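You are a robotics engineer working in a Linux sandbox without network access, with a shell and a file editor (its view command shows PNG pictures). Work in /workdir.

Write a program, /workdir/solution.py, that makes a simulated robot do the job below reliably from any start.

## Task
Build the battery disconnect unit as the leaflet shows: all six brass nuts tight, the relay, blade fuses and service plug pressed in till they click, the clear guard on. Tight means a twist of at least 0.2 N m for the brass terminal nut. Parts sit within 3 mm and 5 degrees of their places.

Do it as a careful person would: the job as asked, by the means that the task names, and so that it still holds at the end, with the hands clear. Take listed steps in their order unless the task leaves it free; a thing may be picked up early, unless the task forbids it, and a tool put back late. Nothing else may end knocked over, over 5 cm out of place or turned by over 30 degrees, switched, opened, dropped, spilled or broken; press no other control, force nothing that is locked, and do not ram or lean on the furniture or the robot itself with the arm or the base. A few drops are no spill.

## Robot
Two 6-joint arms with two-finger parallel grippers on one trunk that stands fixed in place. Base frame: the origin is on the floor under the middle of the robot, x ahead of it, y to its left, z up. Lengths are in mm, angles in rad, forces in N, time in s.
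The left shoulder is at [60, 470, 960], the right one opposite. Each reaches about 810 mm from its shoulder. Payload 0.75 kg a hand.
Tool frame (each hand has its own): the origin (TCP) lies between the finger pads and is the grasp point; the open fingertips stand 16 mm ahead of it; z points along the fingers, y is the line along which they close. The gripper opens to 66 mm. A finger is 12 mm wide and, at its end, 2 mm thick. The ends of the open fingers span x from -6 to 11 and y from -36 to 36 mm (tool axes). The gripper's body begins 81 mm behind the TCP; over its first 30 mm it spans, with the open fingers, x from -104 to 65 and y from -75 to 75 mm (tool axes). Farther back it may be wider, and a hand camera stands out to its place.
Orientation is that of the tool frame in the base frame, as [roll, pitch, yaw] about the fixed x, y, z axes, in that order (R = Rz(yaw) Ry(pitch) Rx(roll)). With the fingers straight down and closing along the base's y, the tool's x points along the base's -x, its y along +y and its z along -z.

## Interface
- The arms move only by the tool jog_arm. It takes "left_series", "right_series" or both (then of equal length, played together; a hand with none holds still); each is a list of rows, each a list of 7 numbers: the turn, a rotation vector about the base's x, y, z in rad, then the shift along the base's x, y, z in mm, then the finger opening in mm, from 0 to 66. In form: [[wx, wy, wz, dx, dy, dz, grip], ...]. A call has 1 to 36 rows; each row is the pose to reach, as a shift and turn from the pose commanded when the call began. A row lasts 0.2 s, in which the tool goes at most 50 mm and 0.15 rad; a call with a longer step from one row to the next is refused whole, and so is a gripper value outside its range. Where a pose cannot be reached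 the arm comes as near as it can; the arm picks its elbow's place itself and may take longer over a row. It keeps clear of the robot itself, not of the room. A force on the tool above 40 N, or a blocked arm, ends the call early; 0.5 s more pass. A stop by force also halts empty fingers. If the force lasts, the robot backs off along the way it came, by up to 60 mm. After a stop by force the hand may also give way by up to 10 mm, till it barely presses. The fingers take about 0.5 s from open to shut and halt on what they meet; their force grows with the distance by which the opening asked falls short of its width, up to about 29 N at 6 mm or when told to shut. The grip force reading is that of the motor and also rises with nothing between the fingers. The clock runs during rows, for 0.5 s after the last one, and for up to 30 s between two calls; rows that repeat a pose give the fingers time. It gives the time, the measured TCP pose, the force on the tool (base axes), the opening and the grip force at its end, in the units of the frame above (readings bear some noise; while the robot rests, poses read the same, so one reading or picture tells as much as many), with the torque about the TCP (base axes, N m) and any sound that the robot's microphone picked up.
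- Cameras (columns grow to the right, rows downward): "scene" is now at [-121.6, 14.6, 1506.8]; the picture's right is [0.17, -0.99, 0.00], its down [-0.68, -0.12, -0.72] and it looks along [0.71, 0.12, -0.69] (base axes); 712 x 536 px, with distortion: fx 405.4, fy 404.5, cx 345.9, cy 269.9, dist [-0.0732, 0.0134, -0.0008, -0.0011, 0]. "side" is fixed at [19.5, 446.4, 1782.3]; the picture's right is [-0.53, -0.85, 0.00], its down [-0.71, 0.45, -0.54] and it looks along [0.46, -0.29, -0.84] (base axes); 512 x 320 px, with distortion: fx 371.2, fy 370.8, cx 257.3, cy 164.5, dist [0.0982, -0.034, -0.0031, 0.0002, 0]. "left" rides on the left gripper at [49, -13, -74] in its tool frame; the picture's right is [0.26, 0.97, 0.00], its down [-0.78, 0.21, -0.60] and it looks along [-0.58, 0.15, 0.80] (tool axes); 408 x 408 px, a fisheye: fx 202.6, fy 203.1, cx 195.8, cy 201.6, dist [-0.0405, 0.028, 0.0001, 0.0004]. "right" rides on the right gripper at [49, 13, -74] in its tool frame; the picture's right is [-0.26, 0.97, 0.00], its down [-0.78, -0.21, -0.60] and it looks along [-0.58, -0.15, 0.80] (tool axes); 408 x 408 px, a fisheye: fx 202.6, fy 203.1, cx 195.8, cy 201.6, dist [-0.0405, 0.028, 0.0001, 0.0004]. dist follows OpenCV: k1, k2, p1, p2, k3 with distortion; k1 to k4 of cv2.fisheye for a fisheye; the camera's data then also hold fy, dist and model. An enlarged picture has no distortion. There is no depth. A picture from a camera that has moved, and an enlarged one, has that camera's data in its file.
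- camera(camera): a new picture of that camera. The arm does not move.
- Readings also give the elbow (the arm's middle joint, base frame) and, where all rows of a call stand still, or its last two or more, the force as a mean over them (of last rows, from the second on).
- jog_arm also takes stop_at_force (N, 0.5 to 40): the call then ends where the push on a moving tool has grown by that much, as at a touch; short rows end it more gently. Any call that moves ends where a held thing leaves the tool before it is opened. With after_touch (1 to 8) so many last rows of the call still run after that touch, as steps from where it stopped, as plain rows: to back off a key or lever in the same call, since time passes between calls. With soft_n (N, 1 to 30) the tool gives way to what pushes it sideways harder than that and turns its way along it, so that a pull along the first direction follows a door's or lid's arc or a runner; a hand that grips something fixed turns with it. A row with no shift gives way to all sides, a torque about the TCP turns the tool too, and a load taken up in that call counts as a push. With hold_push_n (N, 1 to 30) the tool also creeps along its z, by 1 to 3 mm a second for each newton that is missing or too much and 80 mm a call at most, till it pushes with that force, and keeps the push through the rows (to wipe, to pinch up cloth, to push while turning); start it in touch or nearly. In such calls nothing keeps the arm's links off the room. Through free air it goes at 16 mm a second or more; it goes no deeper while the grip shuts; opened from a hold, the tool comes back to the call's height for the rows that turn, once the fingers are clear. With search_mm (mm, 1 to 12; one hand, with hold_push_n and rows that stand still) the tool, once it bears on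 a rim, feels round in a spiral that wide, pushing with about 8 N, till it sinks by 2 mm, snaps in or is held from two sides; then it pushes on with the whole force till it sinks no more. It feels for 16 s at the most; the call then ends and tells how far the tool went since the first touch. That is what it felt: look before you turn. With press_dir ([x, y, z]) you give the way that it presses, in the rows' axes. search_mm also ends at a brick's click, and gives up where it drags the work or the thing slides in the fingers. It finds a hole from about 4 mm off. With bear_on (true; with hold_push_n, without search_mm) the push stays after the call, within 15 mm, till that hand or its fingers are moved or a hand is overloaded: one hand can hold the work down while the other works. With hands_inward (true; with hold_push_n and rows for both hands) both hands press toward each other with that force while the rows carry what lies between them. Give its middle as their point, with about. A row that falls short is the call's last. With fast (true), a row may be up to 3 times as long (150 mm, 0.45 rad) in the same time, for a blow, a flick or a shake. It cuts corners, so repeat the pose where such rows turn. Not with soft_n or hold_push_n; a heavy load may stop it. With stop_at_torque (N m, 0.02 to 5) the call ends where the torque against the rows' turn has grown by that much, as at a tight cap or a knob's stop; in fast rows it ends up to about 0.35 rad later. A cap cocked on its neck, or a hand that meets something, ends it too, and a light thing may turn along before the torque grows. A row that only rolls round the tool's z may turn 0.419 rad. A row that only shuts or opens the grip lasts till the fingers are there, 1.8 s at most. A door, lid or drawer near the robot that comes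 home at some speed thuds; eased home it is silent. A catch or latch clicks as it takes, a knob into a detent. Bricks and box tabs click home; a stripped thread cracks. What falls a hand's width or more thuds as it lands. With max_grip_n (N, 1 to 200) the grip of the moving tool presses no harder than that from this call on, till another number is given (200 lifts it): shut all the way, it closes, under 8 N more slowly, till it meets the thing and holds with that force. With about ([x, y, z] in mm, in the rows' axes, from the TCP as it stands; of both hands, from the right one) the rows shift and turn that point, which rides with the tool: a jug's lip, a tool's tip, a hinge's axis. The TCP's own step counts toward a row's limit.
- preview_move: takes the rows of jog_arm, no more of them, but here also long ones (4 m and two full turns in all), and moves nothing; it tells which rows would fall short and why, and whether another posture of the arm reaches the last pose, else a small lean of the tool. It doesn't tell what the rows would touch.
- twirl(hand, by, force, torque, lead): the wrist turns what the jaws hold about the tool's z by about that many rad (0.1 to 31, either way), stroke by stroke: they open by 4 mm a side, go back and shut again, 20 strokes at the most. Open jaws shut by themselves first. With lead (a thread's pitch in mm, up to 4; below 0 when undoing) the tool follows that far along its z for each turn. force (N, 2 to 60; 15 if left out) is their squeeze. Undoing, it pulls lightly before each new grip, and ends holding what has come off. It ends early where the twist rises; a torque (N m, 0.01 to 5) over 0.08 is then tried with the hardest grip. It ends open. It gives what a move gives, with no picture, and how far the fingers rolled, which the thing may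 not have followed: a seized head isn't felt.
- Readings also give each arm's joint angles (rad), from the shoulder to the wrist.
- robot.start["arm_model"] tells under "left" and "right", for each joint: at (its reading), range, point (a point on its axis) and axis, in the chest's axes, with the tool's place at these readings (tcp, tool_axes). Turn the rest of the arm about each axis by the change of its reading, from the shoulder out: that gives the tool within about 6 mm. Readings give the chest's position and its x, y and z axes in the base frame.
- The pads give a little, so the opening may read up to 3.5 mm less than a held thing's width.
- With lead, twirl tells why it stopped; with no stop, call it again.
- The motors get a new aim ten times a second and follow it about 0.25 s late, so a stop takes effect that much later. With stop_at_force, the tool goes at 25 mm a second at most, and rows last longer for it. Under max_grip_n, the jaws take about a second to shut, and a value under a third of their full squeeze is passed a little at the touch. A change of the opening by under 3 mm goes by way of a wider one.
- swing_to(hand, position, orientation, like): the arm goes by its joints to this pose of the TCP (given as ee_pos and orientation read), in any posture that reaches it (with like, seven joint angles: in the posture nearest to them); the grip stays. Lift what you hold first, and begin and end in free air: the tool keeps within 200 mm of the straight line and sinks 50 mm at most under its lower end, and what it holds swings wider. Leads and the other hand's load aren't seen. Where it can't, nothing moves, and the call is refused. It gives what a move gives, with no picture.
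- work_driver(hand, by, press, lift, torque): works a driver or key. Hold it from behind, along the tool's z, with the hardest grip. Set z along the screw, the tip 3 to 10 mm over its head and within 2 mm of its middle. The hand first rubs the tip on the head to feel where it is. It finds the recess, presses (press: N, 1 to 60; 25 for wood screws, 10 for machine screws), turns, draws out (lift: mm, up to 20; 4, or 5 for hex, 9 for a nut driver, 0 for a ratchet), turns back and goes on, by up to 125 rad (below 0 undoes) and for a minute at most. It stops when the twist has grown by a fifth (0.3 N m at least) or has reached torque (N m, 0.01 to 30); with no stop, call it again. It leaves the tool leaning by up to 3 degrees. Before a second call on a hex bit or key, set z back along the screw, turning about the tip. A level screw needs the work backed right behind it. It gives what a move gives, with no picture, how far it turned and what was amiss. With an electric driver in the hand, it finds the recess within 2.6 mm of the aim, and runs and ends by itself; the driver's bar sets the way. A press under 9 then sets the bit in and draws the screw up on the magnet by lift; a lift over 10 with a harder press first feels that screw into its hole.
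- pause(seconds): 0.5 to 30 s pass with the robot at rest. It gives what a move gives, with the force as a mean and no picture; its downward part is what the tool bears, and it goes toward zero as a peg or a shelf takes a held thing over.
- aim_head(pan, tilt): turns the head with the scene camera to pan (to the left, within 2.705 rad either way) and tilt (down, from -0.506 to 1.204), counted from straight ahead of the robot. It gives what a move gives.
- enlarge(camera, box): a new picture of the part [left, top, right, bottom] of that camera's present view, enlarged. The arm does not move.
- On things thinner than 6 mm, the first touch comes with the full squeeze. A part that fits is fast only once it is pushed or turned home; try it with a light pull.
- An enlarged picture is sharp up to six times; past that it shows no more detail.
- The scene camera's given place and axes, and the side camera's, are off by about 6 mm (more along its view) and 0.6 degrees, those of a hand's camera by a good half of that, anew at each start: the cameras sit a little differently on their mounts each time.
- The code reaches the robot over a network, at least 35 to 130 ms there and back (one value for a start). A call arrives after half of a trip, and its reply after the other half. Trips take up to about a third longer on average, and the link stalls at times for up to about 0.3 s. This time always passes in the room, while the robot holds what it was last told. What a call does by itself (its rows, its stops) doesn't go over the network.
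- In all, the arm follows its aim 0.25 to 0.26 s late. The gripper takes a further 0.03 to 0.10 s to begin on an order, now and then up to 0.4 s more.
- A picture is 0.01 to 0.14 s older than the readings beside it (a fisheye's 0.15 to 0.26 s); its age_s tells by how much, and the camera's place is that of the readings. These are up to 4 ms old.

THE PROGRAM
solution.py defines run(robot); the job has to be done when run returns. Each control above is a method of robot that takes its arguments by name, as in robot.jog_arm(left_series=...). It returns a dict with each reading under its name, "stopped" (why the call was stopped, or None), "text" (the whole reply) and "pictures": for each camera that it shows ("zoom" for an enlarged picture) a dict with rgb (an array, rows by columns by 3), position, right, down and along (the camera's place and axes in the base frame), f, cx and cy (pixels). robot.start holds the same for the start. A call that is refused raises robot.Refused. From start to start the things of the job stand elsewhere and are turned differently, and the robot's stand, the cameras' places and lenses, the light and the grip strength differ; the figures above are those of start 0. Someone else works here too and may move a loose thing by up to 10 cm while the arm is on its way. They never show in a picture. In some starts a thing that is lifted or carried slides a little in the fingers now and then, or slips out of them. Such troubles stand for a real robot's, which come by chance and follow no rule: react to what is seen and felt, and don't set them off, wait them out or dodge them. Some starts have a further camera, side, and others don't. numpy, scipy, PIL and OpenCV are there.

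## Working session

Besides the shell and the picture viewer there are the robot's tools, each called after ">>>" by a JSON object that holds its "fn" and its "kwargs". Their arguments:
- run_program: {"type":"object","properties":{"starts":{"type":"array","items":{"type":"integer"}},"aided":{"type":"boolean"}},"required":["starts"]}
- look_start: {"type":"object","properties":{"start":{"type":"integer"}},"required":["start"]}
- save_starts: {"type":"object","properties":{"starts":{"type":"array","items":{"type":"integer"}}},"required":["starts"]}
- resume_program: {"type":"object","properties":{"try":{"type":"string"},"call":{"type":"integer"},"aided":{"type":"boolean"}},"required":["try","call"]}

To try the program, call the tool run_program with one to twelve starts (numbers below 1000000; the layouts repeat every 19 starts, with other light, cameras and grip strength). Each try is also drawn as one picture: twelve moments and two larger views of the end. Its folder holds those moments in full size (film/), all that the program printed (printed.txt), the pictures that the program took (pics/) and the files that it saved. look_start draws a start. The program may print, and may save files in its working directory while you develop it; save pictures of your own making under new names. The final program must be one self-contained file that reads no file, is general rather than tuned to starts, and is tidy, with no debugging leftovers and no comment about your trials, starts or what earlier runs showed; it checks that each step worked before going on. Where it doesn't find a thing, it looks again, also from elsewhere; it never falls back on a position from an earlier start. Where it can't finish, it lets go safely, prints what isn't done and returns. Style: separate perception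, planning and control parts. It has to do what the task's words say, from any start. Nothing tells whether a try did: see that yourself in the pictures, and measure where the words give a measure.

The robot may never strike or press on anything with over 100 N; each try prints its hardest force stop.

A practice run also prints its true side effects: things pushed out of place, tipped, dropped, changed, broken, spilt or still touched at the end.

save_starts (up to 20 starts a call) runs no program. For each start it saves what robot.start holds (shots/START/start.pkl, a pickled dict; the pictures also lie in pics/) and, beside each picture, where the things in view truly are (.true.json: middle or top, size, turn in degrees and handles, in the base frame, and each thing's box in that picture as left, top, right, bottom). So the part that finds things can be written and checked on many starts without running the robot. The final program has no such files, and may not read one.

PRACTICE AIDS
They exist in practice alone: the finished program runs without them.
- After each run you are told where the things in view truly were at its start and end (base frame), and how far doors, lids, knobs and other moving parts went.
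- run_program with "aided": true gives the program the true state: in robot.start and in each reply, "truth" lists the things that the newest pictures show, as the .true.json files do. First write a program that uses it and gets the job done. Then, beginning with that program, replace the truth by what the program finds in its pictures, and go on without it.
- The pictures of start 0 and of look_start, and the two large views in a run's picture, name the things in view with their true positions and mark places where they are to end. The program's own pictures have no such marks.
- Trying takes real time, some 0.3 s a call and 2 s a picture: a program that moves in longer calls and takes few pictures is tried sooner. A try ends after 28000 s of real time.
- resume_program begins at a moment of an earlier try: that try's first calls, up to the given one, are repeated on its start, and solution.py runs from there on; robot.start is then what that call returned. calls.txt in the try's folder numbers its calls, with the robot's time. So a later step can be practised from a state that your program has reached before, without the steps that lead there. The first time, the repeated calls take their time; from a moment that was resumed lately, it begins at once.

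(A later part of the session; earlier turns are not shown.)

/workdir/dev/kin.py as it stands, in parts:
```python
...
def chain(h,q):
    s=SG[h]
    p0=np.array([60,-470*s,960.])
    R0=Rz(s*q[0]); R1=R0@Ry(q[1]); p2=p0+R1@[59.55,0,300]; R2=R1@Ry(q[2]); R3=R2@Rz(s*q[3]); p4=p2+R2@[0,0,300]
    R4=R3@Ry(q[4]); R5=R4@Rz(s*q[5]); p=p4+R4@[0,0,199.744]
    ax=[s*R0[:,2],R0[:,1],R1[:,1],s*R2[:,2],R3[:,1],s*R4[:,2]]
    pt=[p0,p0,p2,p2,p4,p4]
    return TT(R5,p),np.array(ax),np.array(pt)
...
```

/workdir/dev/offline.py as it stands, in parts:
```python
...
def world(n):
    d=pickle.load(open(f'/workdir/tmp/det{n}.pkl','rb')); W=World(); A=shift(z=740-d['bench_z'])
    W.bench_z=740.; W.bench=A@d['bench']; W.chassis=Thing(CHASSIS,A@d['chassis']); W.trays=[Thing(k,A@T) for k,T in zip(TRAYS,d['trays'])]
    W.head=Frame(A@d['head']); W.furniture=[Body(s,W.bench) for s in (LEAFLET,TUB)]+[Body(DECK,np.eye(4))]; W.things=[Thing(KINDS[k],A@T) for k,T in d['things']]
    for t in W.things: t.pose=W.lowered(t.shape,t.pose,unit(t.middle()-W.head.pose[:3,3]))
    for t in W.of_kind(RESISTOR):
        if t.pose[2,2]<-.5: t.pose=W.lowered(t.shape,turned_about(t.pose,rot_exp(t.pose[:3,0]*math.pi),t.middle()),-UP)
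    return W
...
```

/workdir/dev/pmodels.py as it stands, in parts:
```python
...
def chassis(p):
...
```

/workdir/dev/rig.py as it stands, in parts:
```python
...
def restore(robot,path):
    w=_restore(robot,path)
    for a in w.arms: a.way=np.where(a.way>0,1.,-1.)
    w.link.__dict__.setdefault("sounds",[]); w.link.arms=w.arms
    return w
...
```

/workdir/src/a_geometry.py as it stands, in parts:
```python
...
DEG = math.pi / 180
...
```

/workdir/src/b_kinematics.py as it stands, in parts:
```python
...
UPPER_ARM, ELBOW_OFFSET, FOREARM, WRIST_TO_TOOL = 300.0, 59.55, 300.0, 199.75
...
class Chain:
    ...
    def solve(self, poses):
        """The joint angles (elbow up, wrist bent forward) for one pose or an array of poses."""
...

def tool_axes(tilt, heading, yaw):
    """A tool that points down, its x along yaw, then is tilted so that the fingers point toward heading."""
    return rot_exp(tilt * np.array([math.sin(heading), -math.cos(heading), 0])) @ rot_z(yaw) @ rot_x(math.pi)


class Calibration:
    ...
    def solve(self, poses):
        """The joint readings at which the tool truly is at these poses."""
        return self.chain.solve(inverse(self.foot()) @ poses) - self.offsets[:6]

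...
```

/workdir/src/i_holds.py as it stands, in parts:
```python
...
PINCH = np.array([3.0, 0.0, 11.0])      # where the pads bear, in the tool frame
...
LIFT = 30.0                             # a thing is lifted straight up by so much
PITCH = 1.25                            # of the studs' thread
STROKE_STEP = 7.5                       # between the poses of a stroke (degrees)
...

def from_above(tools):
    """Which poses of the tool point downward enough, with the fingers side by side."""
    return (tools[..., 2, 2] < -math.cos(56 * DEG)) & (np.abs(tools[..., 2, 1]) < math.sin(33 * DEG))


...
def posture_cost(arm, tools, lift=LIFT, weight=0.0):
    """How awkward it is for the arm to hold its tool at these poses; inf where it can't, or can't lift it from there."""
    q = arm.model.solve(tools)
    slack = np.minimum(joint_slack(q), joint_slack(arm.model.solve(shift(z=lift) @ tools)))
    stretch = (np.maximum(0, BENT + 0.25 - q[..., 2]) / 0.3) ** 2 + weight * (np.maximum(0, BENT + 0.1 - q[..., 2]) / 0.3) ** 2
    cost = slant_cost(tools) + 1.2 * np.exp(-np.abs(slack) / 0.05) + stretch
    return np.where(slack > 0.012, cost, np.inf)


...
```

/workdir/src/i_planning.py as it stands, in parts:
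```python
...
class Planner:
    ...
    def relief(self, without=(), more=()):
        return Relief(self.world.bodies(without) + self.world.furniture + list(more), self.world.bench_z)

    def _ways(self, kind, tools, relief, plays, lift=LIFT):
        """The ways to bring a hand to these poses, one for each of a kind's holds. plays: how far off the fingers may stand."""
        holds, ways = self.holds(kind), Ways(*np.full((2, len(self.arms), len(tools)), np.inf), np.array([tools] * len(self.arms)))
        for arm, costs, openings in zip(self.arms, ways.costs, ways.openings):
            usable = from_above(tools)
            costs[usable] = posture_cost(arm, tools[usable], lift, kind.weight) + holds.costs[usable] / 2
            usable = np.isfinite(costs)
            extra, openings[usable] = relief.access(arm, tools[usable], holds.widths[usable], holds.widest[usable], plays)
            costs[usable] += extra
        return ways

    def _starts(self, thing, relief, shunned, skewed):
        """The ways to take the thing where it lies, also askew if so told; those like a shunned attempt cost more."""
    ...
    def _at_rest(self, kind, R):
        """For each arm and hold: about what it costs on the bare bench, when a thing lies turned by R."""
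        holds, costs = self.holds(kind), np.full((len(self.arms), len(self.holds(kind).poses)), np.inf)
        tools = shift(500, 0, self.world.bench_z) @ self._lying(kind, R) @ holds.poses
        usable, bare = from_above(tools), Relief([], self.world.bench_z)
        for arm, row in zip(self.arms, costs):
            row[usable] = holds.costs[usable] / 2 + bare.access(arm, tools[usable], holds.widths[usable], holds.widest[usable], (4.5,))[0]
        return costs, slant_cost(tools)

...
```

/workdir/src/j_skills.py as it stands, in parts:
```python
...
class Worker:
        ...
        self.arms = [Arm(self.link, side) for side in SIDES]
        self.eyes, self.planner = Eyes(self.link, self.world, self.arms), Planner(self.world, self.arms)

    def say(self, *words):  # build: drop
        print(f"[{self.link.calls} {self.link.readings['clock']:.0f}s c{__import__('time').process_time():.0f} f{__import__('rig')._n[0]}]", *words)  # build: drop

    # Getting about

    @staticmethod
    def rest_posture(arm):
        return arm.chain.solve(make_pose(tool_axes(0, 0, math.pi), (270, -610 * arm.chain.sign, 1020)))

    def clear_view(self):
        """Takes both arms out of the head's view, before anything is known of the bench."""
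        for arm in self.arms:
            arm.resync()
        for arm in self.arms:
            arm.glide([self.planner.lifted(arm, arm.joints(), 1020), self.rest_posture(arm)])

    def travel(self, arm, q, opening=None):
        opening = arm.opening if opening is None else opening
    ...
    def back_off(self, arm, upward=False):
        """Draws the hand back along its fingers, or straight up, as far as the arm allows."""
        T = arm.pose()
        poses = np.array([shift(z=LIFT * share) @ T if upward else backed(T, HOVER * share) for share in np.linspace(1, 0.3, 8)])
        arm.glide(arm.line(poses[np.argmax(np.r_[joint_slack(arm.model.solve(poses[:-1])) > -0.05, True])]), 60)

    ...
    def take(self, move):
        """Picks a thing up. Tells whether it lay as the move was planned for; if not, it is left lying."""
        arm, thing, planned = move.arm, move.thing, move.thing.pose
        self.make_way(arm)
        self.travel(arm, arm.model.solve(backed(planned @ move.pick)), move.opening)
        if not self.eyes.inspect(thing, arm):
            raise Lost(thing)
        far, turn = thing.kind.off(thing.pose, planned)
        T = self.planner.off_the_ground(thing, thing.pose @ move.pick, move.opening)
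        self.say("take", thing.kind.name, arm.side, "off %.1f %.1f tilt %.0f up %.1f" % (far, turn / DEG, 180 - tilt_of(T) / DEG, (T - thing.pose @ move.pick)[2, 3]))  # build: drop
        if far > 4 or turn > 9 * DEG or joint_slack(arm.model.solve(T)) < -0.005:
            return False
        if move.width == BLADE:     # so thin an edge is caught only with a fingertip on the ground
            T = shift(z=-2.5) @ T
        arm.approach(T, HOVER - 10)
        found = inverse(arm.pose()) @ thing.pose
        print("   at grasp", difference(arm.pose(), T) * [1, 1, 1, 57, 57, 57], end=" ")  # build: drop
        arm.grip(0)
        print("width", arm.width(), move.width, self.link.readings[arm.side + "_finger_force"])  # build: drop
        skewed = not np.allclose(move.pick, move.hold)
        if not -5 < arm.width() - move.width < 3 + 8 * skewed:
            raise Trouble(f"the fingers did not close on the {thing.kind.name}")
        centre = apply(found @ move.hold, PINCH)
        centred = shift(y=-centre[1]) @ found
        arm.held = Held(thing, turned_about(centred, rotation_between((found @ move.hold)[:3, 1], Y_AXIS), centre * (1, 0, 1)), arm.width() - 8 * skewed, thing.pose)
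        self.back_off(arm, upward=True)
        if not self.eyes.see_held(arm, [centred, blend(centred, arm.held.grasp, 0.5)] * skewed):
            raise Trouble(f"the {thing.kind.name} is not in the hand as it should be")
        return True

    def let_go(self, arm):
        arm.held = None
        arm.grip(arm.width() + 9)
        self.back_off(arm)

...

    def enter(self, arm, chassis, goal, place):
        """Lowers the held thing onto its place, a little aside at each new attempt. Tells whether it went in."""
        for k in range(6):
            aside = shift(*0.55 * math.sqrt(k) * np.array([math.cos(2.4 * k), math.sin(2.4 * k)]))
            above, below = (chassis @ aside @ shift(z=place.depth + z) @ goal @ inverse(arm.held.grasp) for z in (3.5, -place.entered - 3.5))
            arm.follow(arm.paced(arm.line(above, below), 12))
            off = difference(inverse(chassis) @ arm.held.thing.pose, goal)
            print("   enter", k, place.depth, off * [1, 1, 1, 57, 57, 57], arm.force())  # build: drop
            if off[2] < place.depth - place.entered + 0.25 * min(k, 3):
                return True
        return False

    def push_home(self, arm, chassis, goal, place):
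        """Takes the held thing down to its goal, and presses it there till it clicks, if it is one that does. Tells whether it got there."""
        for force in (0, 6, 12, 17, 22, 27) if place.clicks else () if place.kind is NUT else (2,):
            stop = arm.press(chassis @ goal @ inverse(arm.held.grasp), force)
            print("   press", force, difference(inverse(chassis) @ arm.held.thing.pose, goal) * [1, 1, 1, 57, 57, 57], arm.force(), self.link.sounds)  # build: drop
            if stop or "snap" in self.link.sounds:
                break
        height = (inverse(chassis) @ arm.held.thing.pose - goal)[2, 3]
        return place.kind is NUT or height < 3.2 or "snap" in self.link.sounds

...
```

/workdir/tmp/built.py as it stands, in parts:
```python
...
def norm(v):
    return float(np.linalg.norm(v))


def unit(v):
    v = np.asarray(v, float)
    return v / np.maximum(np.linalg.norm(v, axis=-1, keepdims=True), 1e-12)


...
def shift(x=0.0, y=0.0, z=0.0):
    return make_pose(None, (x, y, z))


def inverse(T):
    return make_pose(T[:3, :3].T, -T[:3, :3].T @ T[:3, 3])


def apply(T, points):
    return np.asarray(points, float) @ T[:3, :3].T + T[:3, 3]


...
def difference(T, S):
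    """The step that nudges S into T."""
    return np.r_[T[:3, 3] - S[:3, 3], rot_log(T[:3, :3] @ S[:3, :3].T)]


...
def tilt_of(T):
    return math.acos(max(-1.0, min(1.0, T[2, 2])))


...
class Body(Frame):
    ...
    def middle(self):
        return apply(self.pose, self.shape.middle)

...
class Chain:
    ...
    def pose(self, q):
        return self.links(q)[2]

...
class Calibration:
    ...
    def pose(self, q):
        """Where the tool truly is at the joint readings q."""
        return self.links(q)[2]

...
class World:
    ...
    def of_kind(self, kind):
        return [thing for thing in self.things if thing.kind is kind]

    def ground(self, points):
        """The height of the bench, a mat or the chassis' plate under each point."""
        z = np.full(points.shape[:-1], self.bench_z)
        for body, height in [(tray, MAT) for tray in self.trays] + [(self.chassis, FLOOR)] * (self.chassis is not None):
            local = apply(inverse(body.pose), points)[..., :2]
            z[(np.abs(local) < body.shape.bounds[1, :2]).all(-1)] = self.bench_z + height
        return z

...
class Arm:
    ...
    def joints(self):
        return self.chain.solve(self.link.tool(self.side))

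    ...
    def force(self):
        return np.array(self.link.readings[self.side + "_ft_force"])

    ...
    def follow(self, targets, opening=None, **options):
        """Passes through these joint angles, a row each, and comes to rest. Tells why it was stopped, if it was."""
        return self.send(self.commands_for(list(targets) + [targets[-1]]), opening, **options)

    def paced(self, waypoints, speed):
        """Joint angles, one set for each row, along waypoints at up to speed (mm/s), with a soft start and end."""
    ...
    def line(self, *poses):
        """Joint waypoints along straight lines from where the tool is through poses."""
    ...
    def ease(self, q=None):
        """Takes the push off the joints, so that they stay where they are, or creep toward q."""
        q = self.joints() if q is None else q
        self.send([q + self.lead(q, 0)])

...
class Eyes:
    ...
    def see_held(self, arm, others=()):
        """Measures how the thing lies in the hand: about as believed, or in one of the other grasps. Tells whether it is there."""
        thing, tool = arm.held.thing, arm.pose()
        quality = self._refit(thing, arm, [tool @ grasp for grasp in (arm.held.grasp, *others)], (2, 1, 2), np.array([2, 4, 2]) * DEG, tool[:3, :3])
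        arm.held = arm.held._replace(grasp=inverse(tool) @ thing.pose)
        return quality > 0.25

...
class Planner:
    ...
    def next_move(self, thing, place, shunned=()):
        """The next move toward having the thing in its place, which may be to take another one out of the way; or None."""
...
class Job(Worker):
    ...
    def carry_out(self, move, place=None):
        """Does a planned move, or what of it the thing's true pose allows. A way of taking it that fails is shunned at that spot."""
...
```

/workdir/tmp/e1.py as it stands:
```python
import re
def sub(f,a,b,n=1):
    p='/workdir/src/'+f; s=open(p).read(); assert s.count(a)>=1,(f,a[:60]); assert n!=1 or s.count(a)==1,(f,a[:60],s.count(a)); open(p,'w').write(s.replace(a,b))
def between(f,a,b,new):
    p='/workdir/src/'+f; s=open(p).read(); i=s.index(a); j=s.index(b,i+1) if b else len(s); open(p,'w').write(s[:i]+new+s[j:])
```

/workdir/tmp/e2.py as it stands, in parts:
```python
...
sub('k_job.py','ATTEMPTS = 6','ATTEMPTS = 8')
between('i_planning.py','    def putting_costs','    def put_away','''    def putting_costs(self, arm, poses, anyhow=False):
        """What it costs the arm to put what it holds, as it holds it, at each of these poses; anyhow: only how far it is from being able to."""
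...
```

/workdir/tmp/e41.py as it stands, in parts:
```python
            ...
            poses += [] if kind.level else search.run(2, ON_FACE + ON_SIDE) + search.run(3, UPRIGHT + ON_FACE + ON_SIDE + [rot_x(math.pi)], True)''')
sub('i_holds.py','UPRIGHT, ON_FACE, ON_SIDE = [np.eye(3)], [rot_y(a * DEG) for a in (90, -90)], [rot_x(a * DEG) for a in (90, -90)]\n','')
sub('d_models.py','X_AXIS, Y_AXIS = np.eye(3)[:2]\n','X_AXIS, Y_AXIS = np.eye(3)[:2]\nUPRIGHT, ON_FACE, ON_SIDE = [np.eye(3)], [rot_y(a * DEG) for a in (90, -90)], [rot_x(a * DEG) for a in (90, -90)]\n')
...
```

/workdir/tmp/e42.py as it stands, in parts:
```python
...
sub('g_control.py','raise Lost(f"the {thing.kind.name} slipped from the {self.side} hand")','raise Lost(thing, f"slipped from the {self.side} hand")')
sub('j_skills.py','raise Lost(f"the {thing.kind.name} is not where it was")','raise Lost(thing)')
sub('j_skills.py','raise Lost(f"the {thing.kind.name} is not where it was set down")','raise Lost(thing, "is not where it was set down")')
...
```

```bash
cd /workdir; cat > tmp/ed.py <<'EOF'
from e1 import *
sub('b_kinematics.py','''def tool_axes(''','''def shoulder_load(q, weight):
    """The torque (N m) that the arm's own weight, and this one in its hand, put on the shoulder."""
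    _, shoulder, elbow, roll, pitch, _ = np.moveaxis(q, -1, 0)
    upper, fore = UPPER_ARM * np.sin(shoulder) + ELBOW_OFFSET * np.cos(shoulder), FOREARM * np.sin(shoulder + elbow)
    hand = WRIST_TO_TOOL * (np.sin(shoulder + elbow) * np.cos(pitch) + np.cos(shoulder + elbow) * np.sin(pitch) * np.cos(roll))
    return ((26.7 + weight) * upper + (16.4 + weight) * fore + (4.8 + weight) * hand) / 1000


def tool_axes(''')
sub('i_holds.py','''    stretch = (np.maximum(0, BENT + 0.25 - q[..., 2]) / 0.3) ** 2 + weight * (np.maximum(0, BENT + 0.1 - q[..., 2]) / 0.3) ** 2
''','''    stretch = (np.maximum(0, BENT + 0.25 - q[..., 2]) / 0.3) ** 2 + weight * (np.maximum(0, BENT + 0.1 - q[..., 2]) / 0.3) ** 2
    stretch += (np.maximum(0, shoulder_load(q, weight) - SURE_LIFT) / 0.2) ** 2
''')
sub('i_holds.py','PITCH = 1.25 ','SURE_LIFT = 13.8                        # with much more torque on it (N m), the shoulder no longer rises\nPITCH = 1.25 ')
sub('i_holds.py','''def from_above(tools):
    """Which poses of the tool point downward enough, with the fingers side by side."""
    return (tools[..., 2, 2] < -math.cos(56 * DEG))''','''def from_above(tools, kind):
    """Which poses of the tool point downward enough, with the fingers side by side. For a heavy thing it may lie flatter, which spares the shoulder."""
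    return (tools[..., 2, 2] < -math.cos((76 if kind is CONTACTOR else 56) * DEG))''')
sub('i_planning.py','usable = from_above(tools)\n','usable = from_above(tools, kind)\n')
sub('i_planning.py','usable, bare = from_above(tools),','usable, bare = from_above(tools, kind),')
EOF
cd tmp; python3 ed.py; cd ..; cat > tmp/q6.py <<'EOF'
from rig import *
for ck in ['043_start27/ck_0292*','043_start29/ck_*cal.pkl','043_start36/ck_*chassis.pkl','033_start0/ck_*cal.pkl','033_start1/ck_*cal.pkl','033_start4/ck_*cal.pkl','043_start28/ck_*chassis.pkl','036_start14/ck_*chassis.pkl']:
    try: w=restore(None,ck)
    except Exception as e: print(ck,e); continue
    for t in w.world.of_kind(CONTACTOR):
        arm=w.arms[1]; r=norm((t.middle()-arm.chain.shoulder)[:2])
        if r<630: continue
        for ign in ([],[o for o in w.world.things if o is not t]):
          for sk in (False,True):
            s=w.planner._starts(t,w.planner.relief([t]+ign),(),sk); h=s.costs[1].argmin(); T=s.tools[1,h]; q=arm.model.solve(T)
            print(ck,'r %.0f'%r,'bare' if ign else '    ','skew' if sk else '    ','cost %.1f tau %.2f tilt %.0f'%(s.costs[1,h],shoulder_load(q,2.8),180-tilt_of(T)/DEG),q[[1,2,4]],apply(inverse(t.pose)@T,PINCH).round())
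EOF
./py tmp/q6.py
```

```text
043_start27/ck_0292* r 696           cost 10.8 tau 14.31 tilt 53 [1.03 1.15 0.38] [ 0. -0. 14.]
043_start27/ck_0292* r 696      skew cost 8.3 tau 14.02 tilt 62 [0.99 1.25 0.44] [-0. -0. 40.]
043_start27/ck_0292* r 696 bare      cost 10.8 tau 14.31 tilt 53 [1.03 1.15 0.38] [ 0. -0. 14.]
043_start27/ck_0292* r 696 bare skew cost 8.3 tau 14.02 tilt 62 [0.99 1.25 0.44] [-0. -0. 40.]
043_start27/ck_0292* r 719           cost 14.9 tau 14.44 tilt 66 [1.06 1.17 0.34] [ 0. -0. 38.]
043_start27/ck_0292* r 719      skew cost 14.9 tau 14.44 tilt 66 [1.06 1.17 0.34] [ 0. -0. 38.]
043_start27/ck_0292* r 719 bare      cost 14.7 tau 14.44 tilt 66 [1.06 1.17 0.34] [ 0. -0. 38.]
043_start27/ck_0292* r 719 bare skew cost 14.7 tau 14.44 tilt 66 [1.06 1.17 0.34] [ 0. -0. 38.]
043_start29/ck_*cal.pkl r 694           cost inf tau 14.78 tilt 2 [1.33 0.2  1.61] [ 0. -0. 38.]
043_start29/ck_*cal.pkl r 694      skew cost 42.8 tau 14.90 tilt 32 [1.08 0.81 0.71] [-0. -0. 39.]
043_start29/ck_*cal.pkl r 694 bare      cost inf tau 14.78 tilt 2 [1.33 0.2  1.61] [ 0. -0. 38.]
043_start29/ck_*cal.pkl r 694 bare skew cost 10.3 tau 14.15 tilt 62 [1.02 1.23 0.43] [-0. -0. 40.]
043_start36/ck_*chassis.pkl r 664           cost inf tau 14.71 tilt 1 [1.32 0.2  1.65] [ 0.  0. 38.]
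043_start36/ck_*chassis.pkl r 664      skew cost 8.6 tau 14.04 tilt 62 [1.   1.21 0.58] [-0. -0. 40.]
043_start36/ck_*chassis.pkl r 664 bare      cost 7.4 tau 14.17 tilt 53 [1.01 1.19 0.37] [ 0.  0. 14.]
043_start36/ck_*chassis.pkl r 664 bare skew cost 7.4 tau 14.17 tilt 53 [1.01 1.19 0.37] [ 0.  0. 14.]
043_start36/ck_*chassis.pkl r 713           cost inf tau 14.74 tilt 1 [1.33 0.2  1.63] [ 0. -0. 38.]
043_start36/ck_*chassis.pkl r 713      skew cost 45.9 tau 14.98 tilt 63 [1.15 0.94 0.41] [ 0.  0. 40.]
043_start36/ck_*chassis.pkl r 713 bare      cost inf tau 14.74 tilt 1 [1.33 0.2  1.63] [ 0. -0. 38.]
043_start36/ck_*chassis.pkl r 713 bare skew cost 45.9 tau 14.98 tilt 63 [1.15 0.94 0.41] [ 0.  0. 40.]
033_start0/ck_*cal.pkl r 712           cost 45.7 tau 14.99 tilt 53 [1.16 0.87 0.52] [-0. -0. 14.]
033_start0/ck_*cal.pkl r 712      skew cost 24.6 tau 14.61 tilt 62 [1.06 1.09 0.41] [-0. -0. 40.]
033_start0/ck_*cal.pkl r 712 bare      cost 45.7 tau 14.99 tilt 53 [1.16 0.87 0.52] [-0. -0. 14.]
033_start0/ck_*cal.pkl r 712 bare skew cost 24.6 tau 14.61 tilt 62 [1.06 1.09 0.41] [-0. -0. 40.]
033_start0/ck_*cal.pkl r 666           cost 4.0 tau 13.73 tilt 53 [0.95 1.33 0.28] [-0. -0. 14.]
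033_start0/ck_*cal.pkl r 666      skew cost 4.0 tau 13.73 tilt 53 [0.95 1.33 0.28] [-0. -0. 14.]
033_start0/ck_*cal.pkl r 666 bare      cost 4.0 tau 13.73 tilt 53 [0.95 1.33 0.28] [-0. -0. 14.]
033_start0/ck_*cal.pkl r 666 bare skew cost 4.0 tau 13.73 tilt 53 [0.95 1.33 0.28] [-0. -0. 14.]
033_start1/ck_*cal.pkl r 655           cost 1.2 tau 13.88 tilt 38 [0.89 1.2  0.46] [ 0.  0. 38.]
033_start1/ck_*cal.pkl r 655      skew cost 1.2 tau 13.88 tilt 38 [0.89 1.2  0.46] [ 0.  0. 38.]
033_start1/ck_*cal.pkl r 655 bare      cost 1.2 tau 13.88 tilt 38 [0.89 1.2  0.46] [ 0.  0. 38.]
033_start1/ck_*cal.pkl r 655 bare skew cost 1.2 tau 13.88 tilt 38 [0.89 1.2  0.46] [ 0.  0. 38.]
033_start1/ck_*cal.pkl r 667           cost 4.4 tau 13.80 tilt 55 [0.98 1.3  0.4 ] [ 0.  0. 14.]
033_start1/ck_*cal.pkl r 667      skew cost 4.4 tau 13.80 tilt 55 [0.98 1.3  0.4 ] [ 0.  0. 14.]
033_start1/ck_*cal.pkl r 667 bare      cost 4.4 tau 13.80 tilt 55 [0.98 1.3  0.4 ] [ 0.  0. 14.]
033_start1/ck_*cal.pkl r 667 bare skew cost 4.4 tau 13.80 tilt 55 [0.98 1.3  0.4 ] [ 0.  0. 14.]
033_start4/ck_*cal.pkl r 646           cost 7.9 tau 14.24 tilt 31 [0.97 1.02 0.71] [-0. -0. 38.]
033_start4/ck_*cal.pkl r 646      skew cost 4.3 tau 13.80 tilt 40 [0.89 1.24 0.4 ] [-0. -0. 39.]
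033_start4/ck_*cal.pkl r 646 bare      cost 3.9 tau 14.00 tilt 61 [1.05 1.13 0.83] [-0.  0. 38.]
033_start4/ck_*cal.pkl r 646 bare skew cost 3.9 tau 14.00 tilt 61 [1.05 1.13 0.83] [-0.  0. 38.]
043_start28/ck_*chassis.pkl r 642           cost 3.2 tau 13.91 tilt 60 [1.04 1.12 0.88] [-0.  0. 38.]
043_start28/ck_*chassis.pkl r 642      skew cost 3.2 tau 13.91 tilt 60 [1.04 1.12 0.88] [-0.  0. 38.]
043_start28/ck_*chassis.pkl r 642 bare      cost 3.2 tau 13.91 tilt 60 [1.04 1.12 0.88] [-0.  0. 38.]
043_start28/ck_*chassis.pkl r 642 bare skew cost 3.2 tau 13.91 tilt 60 [1.04 1.12 0.88] [-0.  0. 38.]
043_start28/ck_*chassis.pkl r 665           cost 3.2 tau 13.76 tilt 53 [0.94 1.32 0.25] [-0. -0. 24.]
043_start28/ck_*chassis.pkl r 665      skew cost 3.2 tau 13.76 tilt 53 [0.94 1.32 0.25] [-0. -0. 24.]
043_start28/ck_*chassis.pkl r 665 bare      cost 3.2 tau 13.76 tilt 53 [0.94 1.32 0.25] [-0. -0. 24.]
043_start28/ck_*chassis.pkl r 665 bare skew cost 3.2 tau 13.76 tilt 53 [0.94 1.32 0.25] [-0. -0. 24.]
036_start14/ck_*chassis.pkl r 706           cost 6.3 tau 14.19 tilt 61 [1.02 1.21 0.42] [-0. -0. 38.]
036_start14/ck_*chassis.pkl r 706      skew cost 6.3 tau 14.19 tilt 61 [1.02 1.21 0.42] [-0. -0. 38.]
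036_start14/ck_*chassis.pkl r 706 bare      cost 6.1 tau 14.19 tilt 61 [1.02 1.21 0.42] [-0. -0. 38.]
036_start14/ck_*chassis.pkl r 706 bare skew cost 6.1 tau 14.19 tilt 61 [1.02 1.21 0.42] [-0. -0. 38.]
```

```bash
cd /workdir; cat > tmp/ed.py <<'EOF'
from e1 import *
sub('j_skills.py','''        self.back_off(arm, upward=True)
        if not self.eyes.see_held(arm, [centred''','''        self.lift(arm)
        if not self.eyes.see_held(arm, [centred''')
sub('j_skills.py','''    def let_go(self, arm):''','''    def lift(self, arm):
        """Lifts the thing just taken. If the shoulder can't do that so far out, the thing is first drawn nearer along the ground."""
        for _ in range(4):
            T = arm.pose()
            if shoulder_load(arm.joints(), arm.held.thing.kind.weight) < SURE_LIFT:
                break
            arm.follow(arm.paced(arm.line(shift(z=14) @ T), 12))
            self.say("test lift %.2f" % shoulder_load(arm.joints(), arm.held.thing.kind.weight), (arm.pose() - T)[:3, 3], arm.force())  # build: drop
            if (arm.pose() - T)[2, 3] > 9:
                break
            arm.follow(arm.paced(arm.line(shift(*20 * unit((arm.chain.shoulder - T[:3, 3]) * (1, 1, 0)) + 4 * UP) @ T), 6))
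            self.say("drawn", (arm.pose() - T)[:3, 3], arm.force())  # build: drop
        self.back_off(arm, upward=True)

    def let_go(self, arm):''')
# a nut that is caught on its stud has gone in
between('j_skills.py','''        for k in range(6):
            aside = shift(*0.55''','''    def push_home''','''        for k in range(6):
            aside = shift(*0.55 * math.sqrt(k) * np.array([math.cos(2.4 * k), math.sin(2.4 * k)]))
            above, below = (chassis @ aside @ shift(z=place.depth + z) @ goal @ inverse(arm.held.grasp) for z in (4.5, -place.entered - 3.5))
            if k:
                arm.follow(arm.paced(arm.line(above), 12))
                print("   lifted %.1f" % (height() - place.depth), arm.force())  # build: drop
                if place.kind is NUT and height() < place.depth + 1.2:      # the thread has taken it
                    arm.ease()
                    return True
            arm.follow(arm.paced(arm.line(above, below), 12))
            print("   enter", k, place.depth, difference(inverse(chassis) @ arm.held.thing.pose, goal) * [1, 1, 1, 57, 57, 57], arm.force())  # build: drop
            if height() < place.depth - place.entered + 0.25 * min(k, 3):
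                return True
        return False

''')
sub('j_skills.py','''Tells whether it went in."""
''','''Tells whether it went in."""
        height = functools.partial(self.height_over, arm, chassis @ goal)
''')
sub('j_skills.py','''        height = (inverse(chassis) @ arm.held.thing.pose - goal)[2, 3]
        return place.kind is NUT or height < 3.2 or''','''        return place.kind is NUT or self.height_over(arm, chassis @ goal) < 3.2 or''')
sub('j_skills.py','''    def enter(self,''','''    @staticmethod
    def height_over(arm, pose):
        return (arm.held.thing.pose - pose)[2, 3]

    def enter(self,''')
EOF
cd tmp; python3 ed.py; cd ..; cat > solution.py <<'EOF'
import sys; sys.path.insert(0,'/workdir/dev')
from rig import *
def run(robot):
    w=restore(robot,'043_start27/ck_0292*.pkl')
    try:
        for t in sorted(w.world.of_kind(CONTACTOR),key=lambda t:-t.middle()[0])[:1]:
            w.planner.allotment=lambda c,t=t:{PLACES[0].name:t}
            m=w.planner.next_move(t,PLACES[0],[]); print(w.planner.cost,m.final,m.thing.middle(),m.goal[:3,3]); w.carry_out(m,PLACES[0])
    except Trouble as e: print('Trouble',e)
    print(' '*2500)
EOF
```

```text
(no output)
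```

>>> {"fn": "resume_program", "kwargs": {"try": "043_start27", "call": 292}}

```text
start 27: the program ran to its end; ended at 614 s after 32 calls; force stops 2, the hardest at 40 N; side effects: none; picture: runs/045_start27/film.png
truly, at the start (base frame, mm): disconnect unit chassis middle [577.0, 18.0, 778.0], turned -90.0 degrees; contactor middle [703.0, -212.0, 773.0], turned -90.0 degrees; contactor middle [768.0, -358.0, 770.0], turned -167.0 degrees; main fuse middle [558.0, -452.0, 753.0], turned -165.0 degrees; current sensor middle [628.0, -348.0, 768.0], turned -90.0 degrees; barrier plate middle [569.0, 330.0, 780.0], turned -90.0 degrees; precharge resistor middle [611.0, -208.0, 757.0], turned 141.0 degrees; clear touch guard middle [736.0, 348.0, 795.0], turned 169.0 degrees; brass terminal nut middle [406.0, 255.0, 748.0], turned 142.0 degrees; brass terminal nut middle [397.0, 132.0, 748.0], turned -120.0 degrees; brass terminal nut middle [522.0, 293.0, 756.0], turned 22.0 degrees; brass terminal nut middle [470.0, 194.0, 756.0], turned 19.0 degrees; brass terminal nut middle [424.0, 46.0, 748.0], turned -113.0 degrees; brass terminal nut middle [516.0, 484.0, 752.0], turned 7.0 degrees; precharge relay middle [510.0, -337.0, 766.0], turned 170.0 degrees; yellow blade fuse middle [465.0, -323.0, 752.0], turned -8.0 degrees
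truly, at the end (base frame, mm): disconnect unit chassis middle [485.0, 15.0, 778.0], turned -88.0 degrees; contactor middle [703.0, -212.0, 773.0], turned -90.0 degrees; contactor middle [487.0, -497.0, 765.0], turned -104.0 degrees; main fuse middle [467.0, 285.0, 761.0], turned -120.0 degrees; current sensor middle [428.0, 524.0, 751.0], turned -120.0 degrees; barrier plate middle [569.0, 330.0, 780.0], turned -90.0 degrees; precharge resistor middle [508.0, 245.0, 757.0], turned -150.0 degrees; clear touch guard middle [736.0, 348.0, 795.0], turned 169.0 degrees; brass terminal nut middle [406.0, 255.0, 748.0], turned 142.0 degrees; brass terminal nut middle [486.0, 365.0, 756.0], turned -120.0 degrees; brass terminal nut middle [522.0, 293.0, 756.0], turned 22.0 degrees; brass terminal nut middle [470.0, 194.0, 756.0], turned 19.0 degrees; brass terminal nut middle [427.0, -475.0, 748.0], turned -45.0 degrees; brass terminal nut middle [516.0, 484.0, 752.0], turned 7.0 degrees; precharge relay middle [511.0, -336.0, 766.0], turned 158.0 degrees; yellow blade fuse middle [465.0, -323.0, 752.0], turned -8.0 degrees
```

```bash
cd /workdir; head -c 6000 runs/045_start27/printed.txt | cut -c1-200; awk '/== yellow blade fuse/{p=1} p' runs/043_start35/printed.txt | cut -c1-200 | head -90; grep -n "plug\|thud" runs/043_start35/printed.txt | cut -c1-150 | head
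```

```text
40.513884217958925 False [ 768.53 -349.75  766.71] [ 489.08 -487.8   736.91]
[295 521s c12 f1] take contactor right off 3.6 0.2 tilt 53 up 0.0
   at grasp [ 0.2  -0.8  -0.62  0.08  0.07 -0.12] width 42.3 41.4 33.0
[298 528s c12 f1] test lift 14.68 [-3.22 -0.02  2.67] [ 17.9  -0.7 -20.5]
[299 533s c12 f1] drawn [-18.11  -3.43   6.97] [ 19.    0.7 -16.4]
[300 535s c12 f1] test lift 14.22 [-1.73 -1.12  9.55] [ 15.    0.9 -18.2]
   ! 301 jog_arm None stopped in row 5 (right hand): the force on the tool passed its limit at 40 N (the readings are from after the stop); the commanded pose is now the measured one
   held q 0.37 [-3.28  1.08 -1.69  6.47 -8.4  -2.42]
   ! 307 jog_arm None stopped in row 4 (right hand): the force on the tool passed its limit at 40 N (the readings are from after the stop); the commanded pose is now the measured one
   held q 0.57 [-1.03 -5.51 14.66  0.67 -2.66 -1.21]
   left q 0.53 [-0.52 -2.3   0.87  0.13 -0.63  0.57]
                                                                                                                                                                                                        
[1017 1694s c105 f123] == yellow blade fuse
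   chassis q 0.55 [-0.01  0.04  0.02]
[1018 1694s c109 f124] plan 14.7 (False, 'right')
[1022 1708s c109 f125] take yellow blade fuse right off 0.2 0.9 tilt 3 up 0.0
   at grasp [ 0.    0.43  0.32  0.13 -0.15  0.15] width 32.7 33.8 33.1
   held q 0.59 [ 0.45  0.04 -0.45  0.17 -0.47 -0.03]
   held q 0.57 [-0.66 -0.19  1.04  0.38  1.61  0.71]
   left q 0.60 [-0.16  0.05 -1.62 -2.49 -0.61  0.31]
[1036 1727s c110 f128] plan 3.9 (True, 'right')
[1039 1731s c111 f129] take yellow blade fuse right off 0.2 0.6 tilt 42 up 0.0
   at grasp [ 0.57  0.05 -0.69 -0.09 -0.03  0.19] width 28.4 28.7 33.2
   held q 0.57 [-0.14 -0.22  1.33  0.64 -0.02  0.18]
   held q 0.46 [ 0.25 -0.11 -0.53  0.83 -0.37  0.34]
   aim [ 0.48  1.91 -0.73 -2.79  0.19 -1.33] [ 0.35  0.22 -1.2 ]
   aim [-0.12 -1.25 -0.45  2.42 -0.27  0.46] [ 0.29  0.19 -1.27]
   aim [-0.21 -0.63 -0.17  1.6  -0.06 -0.28] [ 0.1   0.13 -1.18]
   enter 0 12 [ 0.42  0.4   8.68  0.11 -0.04  0.11] [ 0.3 -2.2  9. ]
   press 0 [-2.57  1.16  5.88  0.23  0.65 -0.13] [ -4.2 -11.2  12. ] []
   ! 1060 jog_arm snap None
   press 6 [-1.57  0.22  0.85 -0.03  0.14 -0.36] [ 0.2  3.5 10.6] ['snap']
[1063 1763s c112 f134] == green blade fuse
   chassis q 0.53 [ 0.01 -0.02 -0.02]
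[1064 1763s c117 f135] plan 34.3 (False, 'right')
[1067 1774s c118 f136] take green blade fuse right off 0.7 0.7 tilt 40 up 2.0
   at grasp [ 0.38  0.3   2.11 -0.24  0.1  -0.11] width 0.0 7.9 24.3
Trouble: the fingers did not close on the green blade fuse.
[1069 1778s c118 f136] trouble
   miss glide back_off [ 0.86 -1.    2.94 -0.02 -0.27 -0.04] q [0.44 1.   1.01 0.08 0.44 0.47] dq [-1.52 -5.75  2.9  -2.92 -1.37  0.63] way [ 1. -1.  1.  1. -1. -1.] F [26.7 13.3 -9.5]
   chassis q 0.55 [ 0.    0.06 -0.  ]
   shows green blade fuse 0.16
   gone: green blade fuse
   shows service plug 0.00
   gone: service plug
   chassis q 0.55 [ 0.   -0.05  0.  ]
   chassis q 0.55 [-0.01  0.05 -0.  ]
Trouble: no green blade fuse is to be found.
[1176 1987s c140 f166] trouble
   chassis q 0.55 [0. 0. 0.]
   chassis q 0.55 [ 0.01 -0.05 -0.  ]
   chassis q 0.55 [-0.01  0.05  0.  ]
Trouble: no green blade fuse is to be found.
[1283 2194s c162 f196] trouble
   chassis q 0.55 [ 0.01  0.   -0.  ]
   chassis q 0.55 [ 0.   -0.05  0.  ]
   chassis q 0.55 [-0.01  0.05 -0.  ]
[1380 2377s c185 f222] plan inf None
Trouble: the green blade fuse is not where it was.
[1384 2393s c185 f223] trouble
   chassis q 0.55 [0.01 0.   0.  ]
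   chassis q 0.55 [ 0.   -0.05 -0.  ]
   chassis q 0.55 [-0.01  0.05  0.  ]
[1481 2576s c208 f249] plan inf None
Trouble: the green blade fuse is not where it was.
[1485 2591s c209 f250] trouble
   chassis q 0.55 [ 0.01  0.   -0.  ]
   chassis q 0.55 [ 0.   -0.05 -0.  ]
   chassis q 0.55 [-0.01  0.05  0.  ]
Trouble: no green blade fuse is to be found.
[1592 2801s c233 f280] trouble
   chassis q 0.55 [0. 0. 0.]
   chassis q 0.55 [ 0.01 -0.05  0.  ]
   chassis q 0.56 [-0.01  0.05  0.  ]
   miss glide travel [-2.37 -0.96 -2.07  0.    0.11 -0.22] q [-0.31  0.    2.32  0.23  0.6   0.71] dq [ 0.95 -0.89 10.06  1.37 -7.08 -4.59] way [ 1.  1.  1.  1. -1.  1.] F [0.8 2.4 7. ]
Trouble: no green blade fuse is to be found.
[1699 3010s c256 f310] trouble
   chassis q 0.55 [ 0.  0. -0.]
   chassis q 0.55 [ 0.01 -0.05  0.  ]
   chassis q 0.55 [-0.01  0.05 -0.  ]
   miss glide travel [-1.33 -1.14 -3.14 -0.    0.37  0.  ] q [-0.59 -0.34  2.04  0.    1.43 -0.59] dq [ 3.88 -0.73 11.37 -3.45 -4.51  4.94] way [-1. -1.  1. -1.  1. -1.] F [11.2  6.2  3.1]
   miss glide travel [-1.81 -1.07 -3.22 -0.11  0.21 -0.37] q [-0.59 -0.34  2.04  0.    1.43 -0.58] dq [ 0.25 -3.52 13.76 -0.32 -6.86 -5.3 ] way [-1. -1. -1. -1.  1. -1.] F [ 3.1  1.9 -6.9]
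   miss glide travel [-1.71 -1.85 -2.1  -0.14  0.17 -0.1 ] q [-0.32 -0.    2.32  0.23  0.6   0.71] dq [ 3.51  1.    7.54  2.84 -5.04 -0.53] way [ 1.  1.  1.  1. -1.  1.] F [1.6 1.6 7.6]
   miss glide travel [-2.47 -0.91 -1.8   0.12  0.38 -0.02] q [-0.59 -0.34  2.05  0.01  1.43 -0.59] dq [ 2.24 -4.84 10.51 -5.27 -0.74  2.57] way [-1. -1. -1. -1.  1. -1.] F [ 1.8 -0.2 -9.3]
Trouble: no green blade fuse is to be found.
[1806 3218s c280 f340] trouble
Giving up: the step failed again and again.
Not done: green blade fuse, blue blade fuse, guard, service plug.
rss 536 cpu 280



                                                                                                                                                                                                        
44:   ! 250 jog_arm thud None
315:   shows service plug 0.00
316:   gone: service plug
359:Not done: green blade fuse, blue blade fuse, guard, service plug.
```

```bash
cd /workdir; sed -n 1,60p runs/043_start35/printed.txt | cut -c1-200; sed -n 240,256p runs/043_start35/calls.txt; ls runs/043_start35/f0[0-3]* | tr '\n' ' '
```

```text
[51 80s c29 f0] calibrated 9 [0.82 1.05 0.58 0.13 0.48 0.6  0.12 0.3  0.42]
[79 130s c33 f0] calibrated 9 [0.82 0.27 0.34 0.69 0.33 0.26 0.26 0.25 0.61]
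[80 136s c33 f0] == chassis
[83 142s c35 f1] take nut left off 0.8 0.6 tilt 1 up 0.0
   at grasp [ 0.73 -0.21  0.44 -0.09  0.09 -0.16] width 25.0 26.8 33.0
   held q 0.55 [-0.66  0.16  0.35  0.28 -0.72 -1.11]
   held q 0.63 [ 0.25 -0.05 -0.08  0.7   1.3  -0.06]
   left q 0.62 [-0.53  0.44  0.9   0.57  0.48  0.29]
[99 159s c38 f5] take nut left off 0.5 3.2 tilt 1 up 0.0
   at grasp [-0.38  0.87 -0.8   0.19 -0.   -0.23] width 23.9 26.8 32.8
   held q 0.59 [ 0.29  0.06  0.01  0.63 -1.25 -5.43]
   held q 0.63 [-0.07  0.12  0.16  0.01  0.44 -1.5 ]
   left q 0.61 [-0.21  0.11  0.5   0.19  0.59  0.1 ]
Trouble: the blue blade fuse is not where it was.
[115 186s c40 f9] trouble
   chassis q 0.59 [ 0.04 -0.07 -0.  ]
[141 203s c45 f12] take blue blade fuse left off 0.8 1.9 tilt 4 up 0.0
   at grasp [ 0.48 -0.45  0.51  0.04 -0.17 -0.04] width 28.2 28.7 33.4
   held q 0.44 [-0.99  0.19  1.65  0.11  0.05  0.47]
   held q 0.53 [ 0.12  0.27 -0.67 -0.25 -1.04 -0.7 ]
   left q 0.59 [ 0.01 -0.11 -0.98  3.12 -0.04  0.26]
[158 230s c49 f16] take main fuse right off 0.9 0.4 tilt 15 up 0.0
   at grasp [-0.16  0.39  0.4   0.04 -0.26  0.05] width 24.9 25.8 32.9
   held q 0.55 [ 0.13 -0.04 -0.33  0.05 -0.24  0.1 ]
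   held q 0.50 [-0.17 -0.16  0.34  1.63 -0.02  0.56]
   left q 0.60 [ 1.31 -0.76 -0.87  0.03  0.71  0.14]
[175 258s c52 f20] take main fuse left off 0.9 1.5 tilt 8 up 0.0
   at grasp [ 0.39 -0.48  0.49 -0.13  0.    0.09] width 25.0 25.8 32.9
   held q 0.56 [-0.42  0.3   0.55  0.2  -0.06  0.08]
   held q 0.51 [-0.16  0.05  0.11  1.7  -0.1   0.14]
   left q 0.58 [-0.08 -0.04  0.15  0.96 -0.41  0.12]
[193 290s c58 f24] take resistor right off 0.3 0.3 tilt 8 up 0.0
   at grasp [-0.24 -0.13  0.15  0.13 -0.    0.05] width 14.9 15.8 32.9
   held q 0.50 [ 0.33 -0.21 -1.92 -0.47  0.1  -0.67]
   held q 0.58 [-0.12  0.26 -0.84  0.58 -0.82 -0.2 ]
   left q 0.55 [ 0.42 -0.11 -1.5   0.09  0.13 -0.24]
[209 317s c60 f28] take resistor left off 1.0 1.6 tilt 8 up 0.0
   at grasp [ 0.57 -0.45  1.04  0.15  0.21 -0.03] width 15.2 15.8 32.7
   held q 0.62 [-0.67  0.46 -0.64 -0.03 -0.34 -0.15]
   held q 0.60 [-0.04  0.08 -0.21 -0.63  0.22 -0.3 ]
   left q 0.58 [ 0.01 -0.29 -0.32 -0.07 -0.07 -0.33]
[245 353s c67 f32] tow grip 23.4 1.518327207057814
[249 365s c67 f32] tow grip 23.8 1.3921663016087211
   ! 250 jog_arm thud None
[251 375s c67 f32] towed [-120.65    1.41    0.  ] [-119.63    3.56    0.23] [array([21.8, -6.8, -5.1]), array([15.9, 12.3, -8.8])]
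   chassis q 0.58 [ 0.3  -0.17 -1.25]
[260 397s c67 f33] == back contactor
   chassis q 0.57 [ 0.01 -0.01  0.  ]
[261 397s c68 f34] plan 8.6 (True, 'right')
[263 402s c69 f35] take contactor right off 0.7 0.5 tilt 53 up 0.0
   at grasp [-0.31 -0.14 -1.57  0.28  0.39 -0.19] width 41.7 41.4 33.2
   held q 0.47 [-0.57 -0.23  1.13  0.38 -0.54  0.76]
   held q 0.57 [ 1.4  -0.7  -1.05  0.51  1.   -1.17]
   aim [-0.01  0.09 -0.06  0.17 -0.01 -0.17] [ 0.07  0.14 -0.  ]
   enter 0 15.2 [-0.09  0.91  7.85  0.1  -0.2  -0.05] [-18.1 -13.3   3.3]
   press 2 [ 0.61  0.37 -0.58  0.04  0.03 -0.12] [1.7 0.9 5.2] []
   left q 0.54 [-0.04 -0.98  0.8  -0.14  0.36  0.33]
[283 428s c70 f39] seated back contactor True [1.57 1.09 0.63] lean 0.2 []
[283 428s c70 f39] == front contactor
   chassis q 0.56 [-0.02  0.02  0.01]
240 340.8 s enlarge
241 340.8 s enlarge
242 340.9 s enlarge
243 350.3 s jog_arm
244 352.5 s jog_arm
245 353.4 s jog_arm
246 361.3 s jog_arm
247 362.0 s jog_arm
248 364.1 s jog_arm
249 365.1 s jog_arm
250 372.9 s jog_arm
251 375.2 s jog_arm
252 375.9 s jog_arm
253 377.2 s jog_arm
254 378.1 s jog_arm
255 379.9 s jog_arm
256 381.6 s jog_arm
runs/043_start35/f001_inspect.jpg runs/043_start35/f002_refit.jpg runs/043_start35/f003_refit.jpg runs/043_start35/f004_refit.jpg runs/043_start35/f005_inspect.jpg runs/043_start35/f006_refit.jpg runs/043_start35/f007_refit.jpg runs/043_start35/f008_refit.jpg runs/043_start35/f009_inspect.jpg runs/043_start35/f010_chassis.jpg runs/043_start35/f011_stock.jpg runs/043_start35/f012_inspect.jpg runs/043_start35/f013_refit.jpg runs/043_start35/f014_refit.jpg runs/043_start35/f015_refit.jpg runs/043_start35/f016_inspect.jpg runs/043_start35/f017_refit.jpg runs/043_start35/f018_refit.jpg runs/043_start35/f019_refit.jpg runs/043_start35/f020_inspect.jpg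 runs/043_start35/f021_refit.jpg runs/043_start35/f022_refit.jpg runs/043_start35/f023_refit.jpg runs/043_start35/f024_inspect.jpg runs/043_start35/f025_refit.jpg runs/043_start35/f026_refit.jpg runs/043_start35/f027_refit.jpg runs/043_start35/f028_inspect.jpg runs/043_start35/f029_refit.jpg runs/043_start35/f030_refit.jpg runs/043_start35/f031_refit.jpg runs/043_start35/f032_stock.jpg runs/043_start35/f033_chassis.jpg runs/043_start35/f034_chassis.jpg runs/043_start35/f035_inspect.jpg runs/043_start35/f036_refit.jpg runs/043_start35/f037_refit.jpg runs/043_start35/f038_seat.jpg runs/043_start35/f039_refit.jpg 
```

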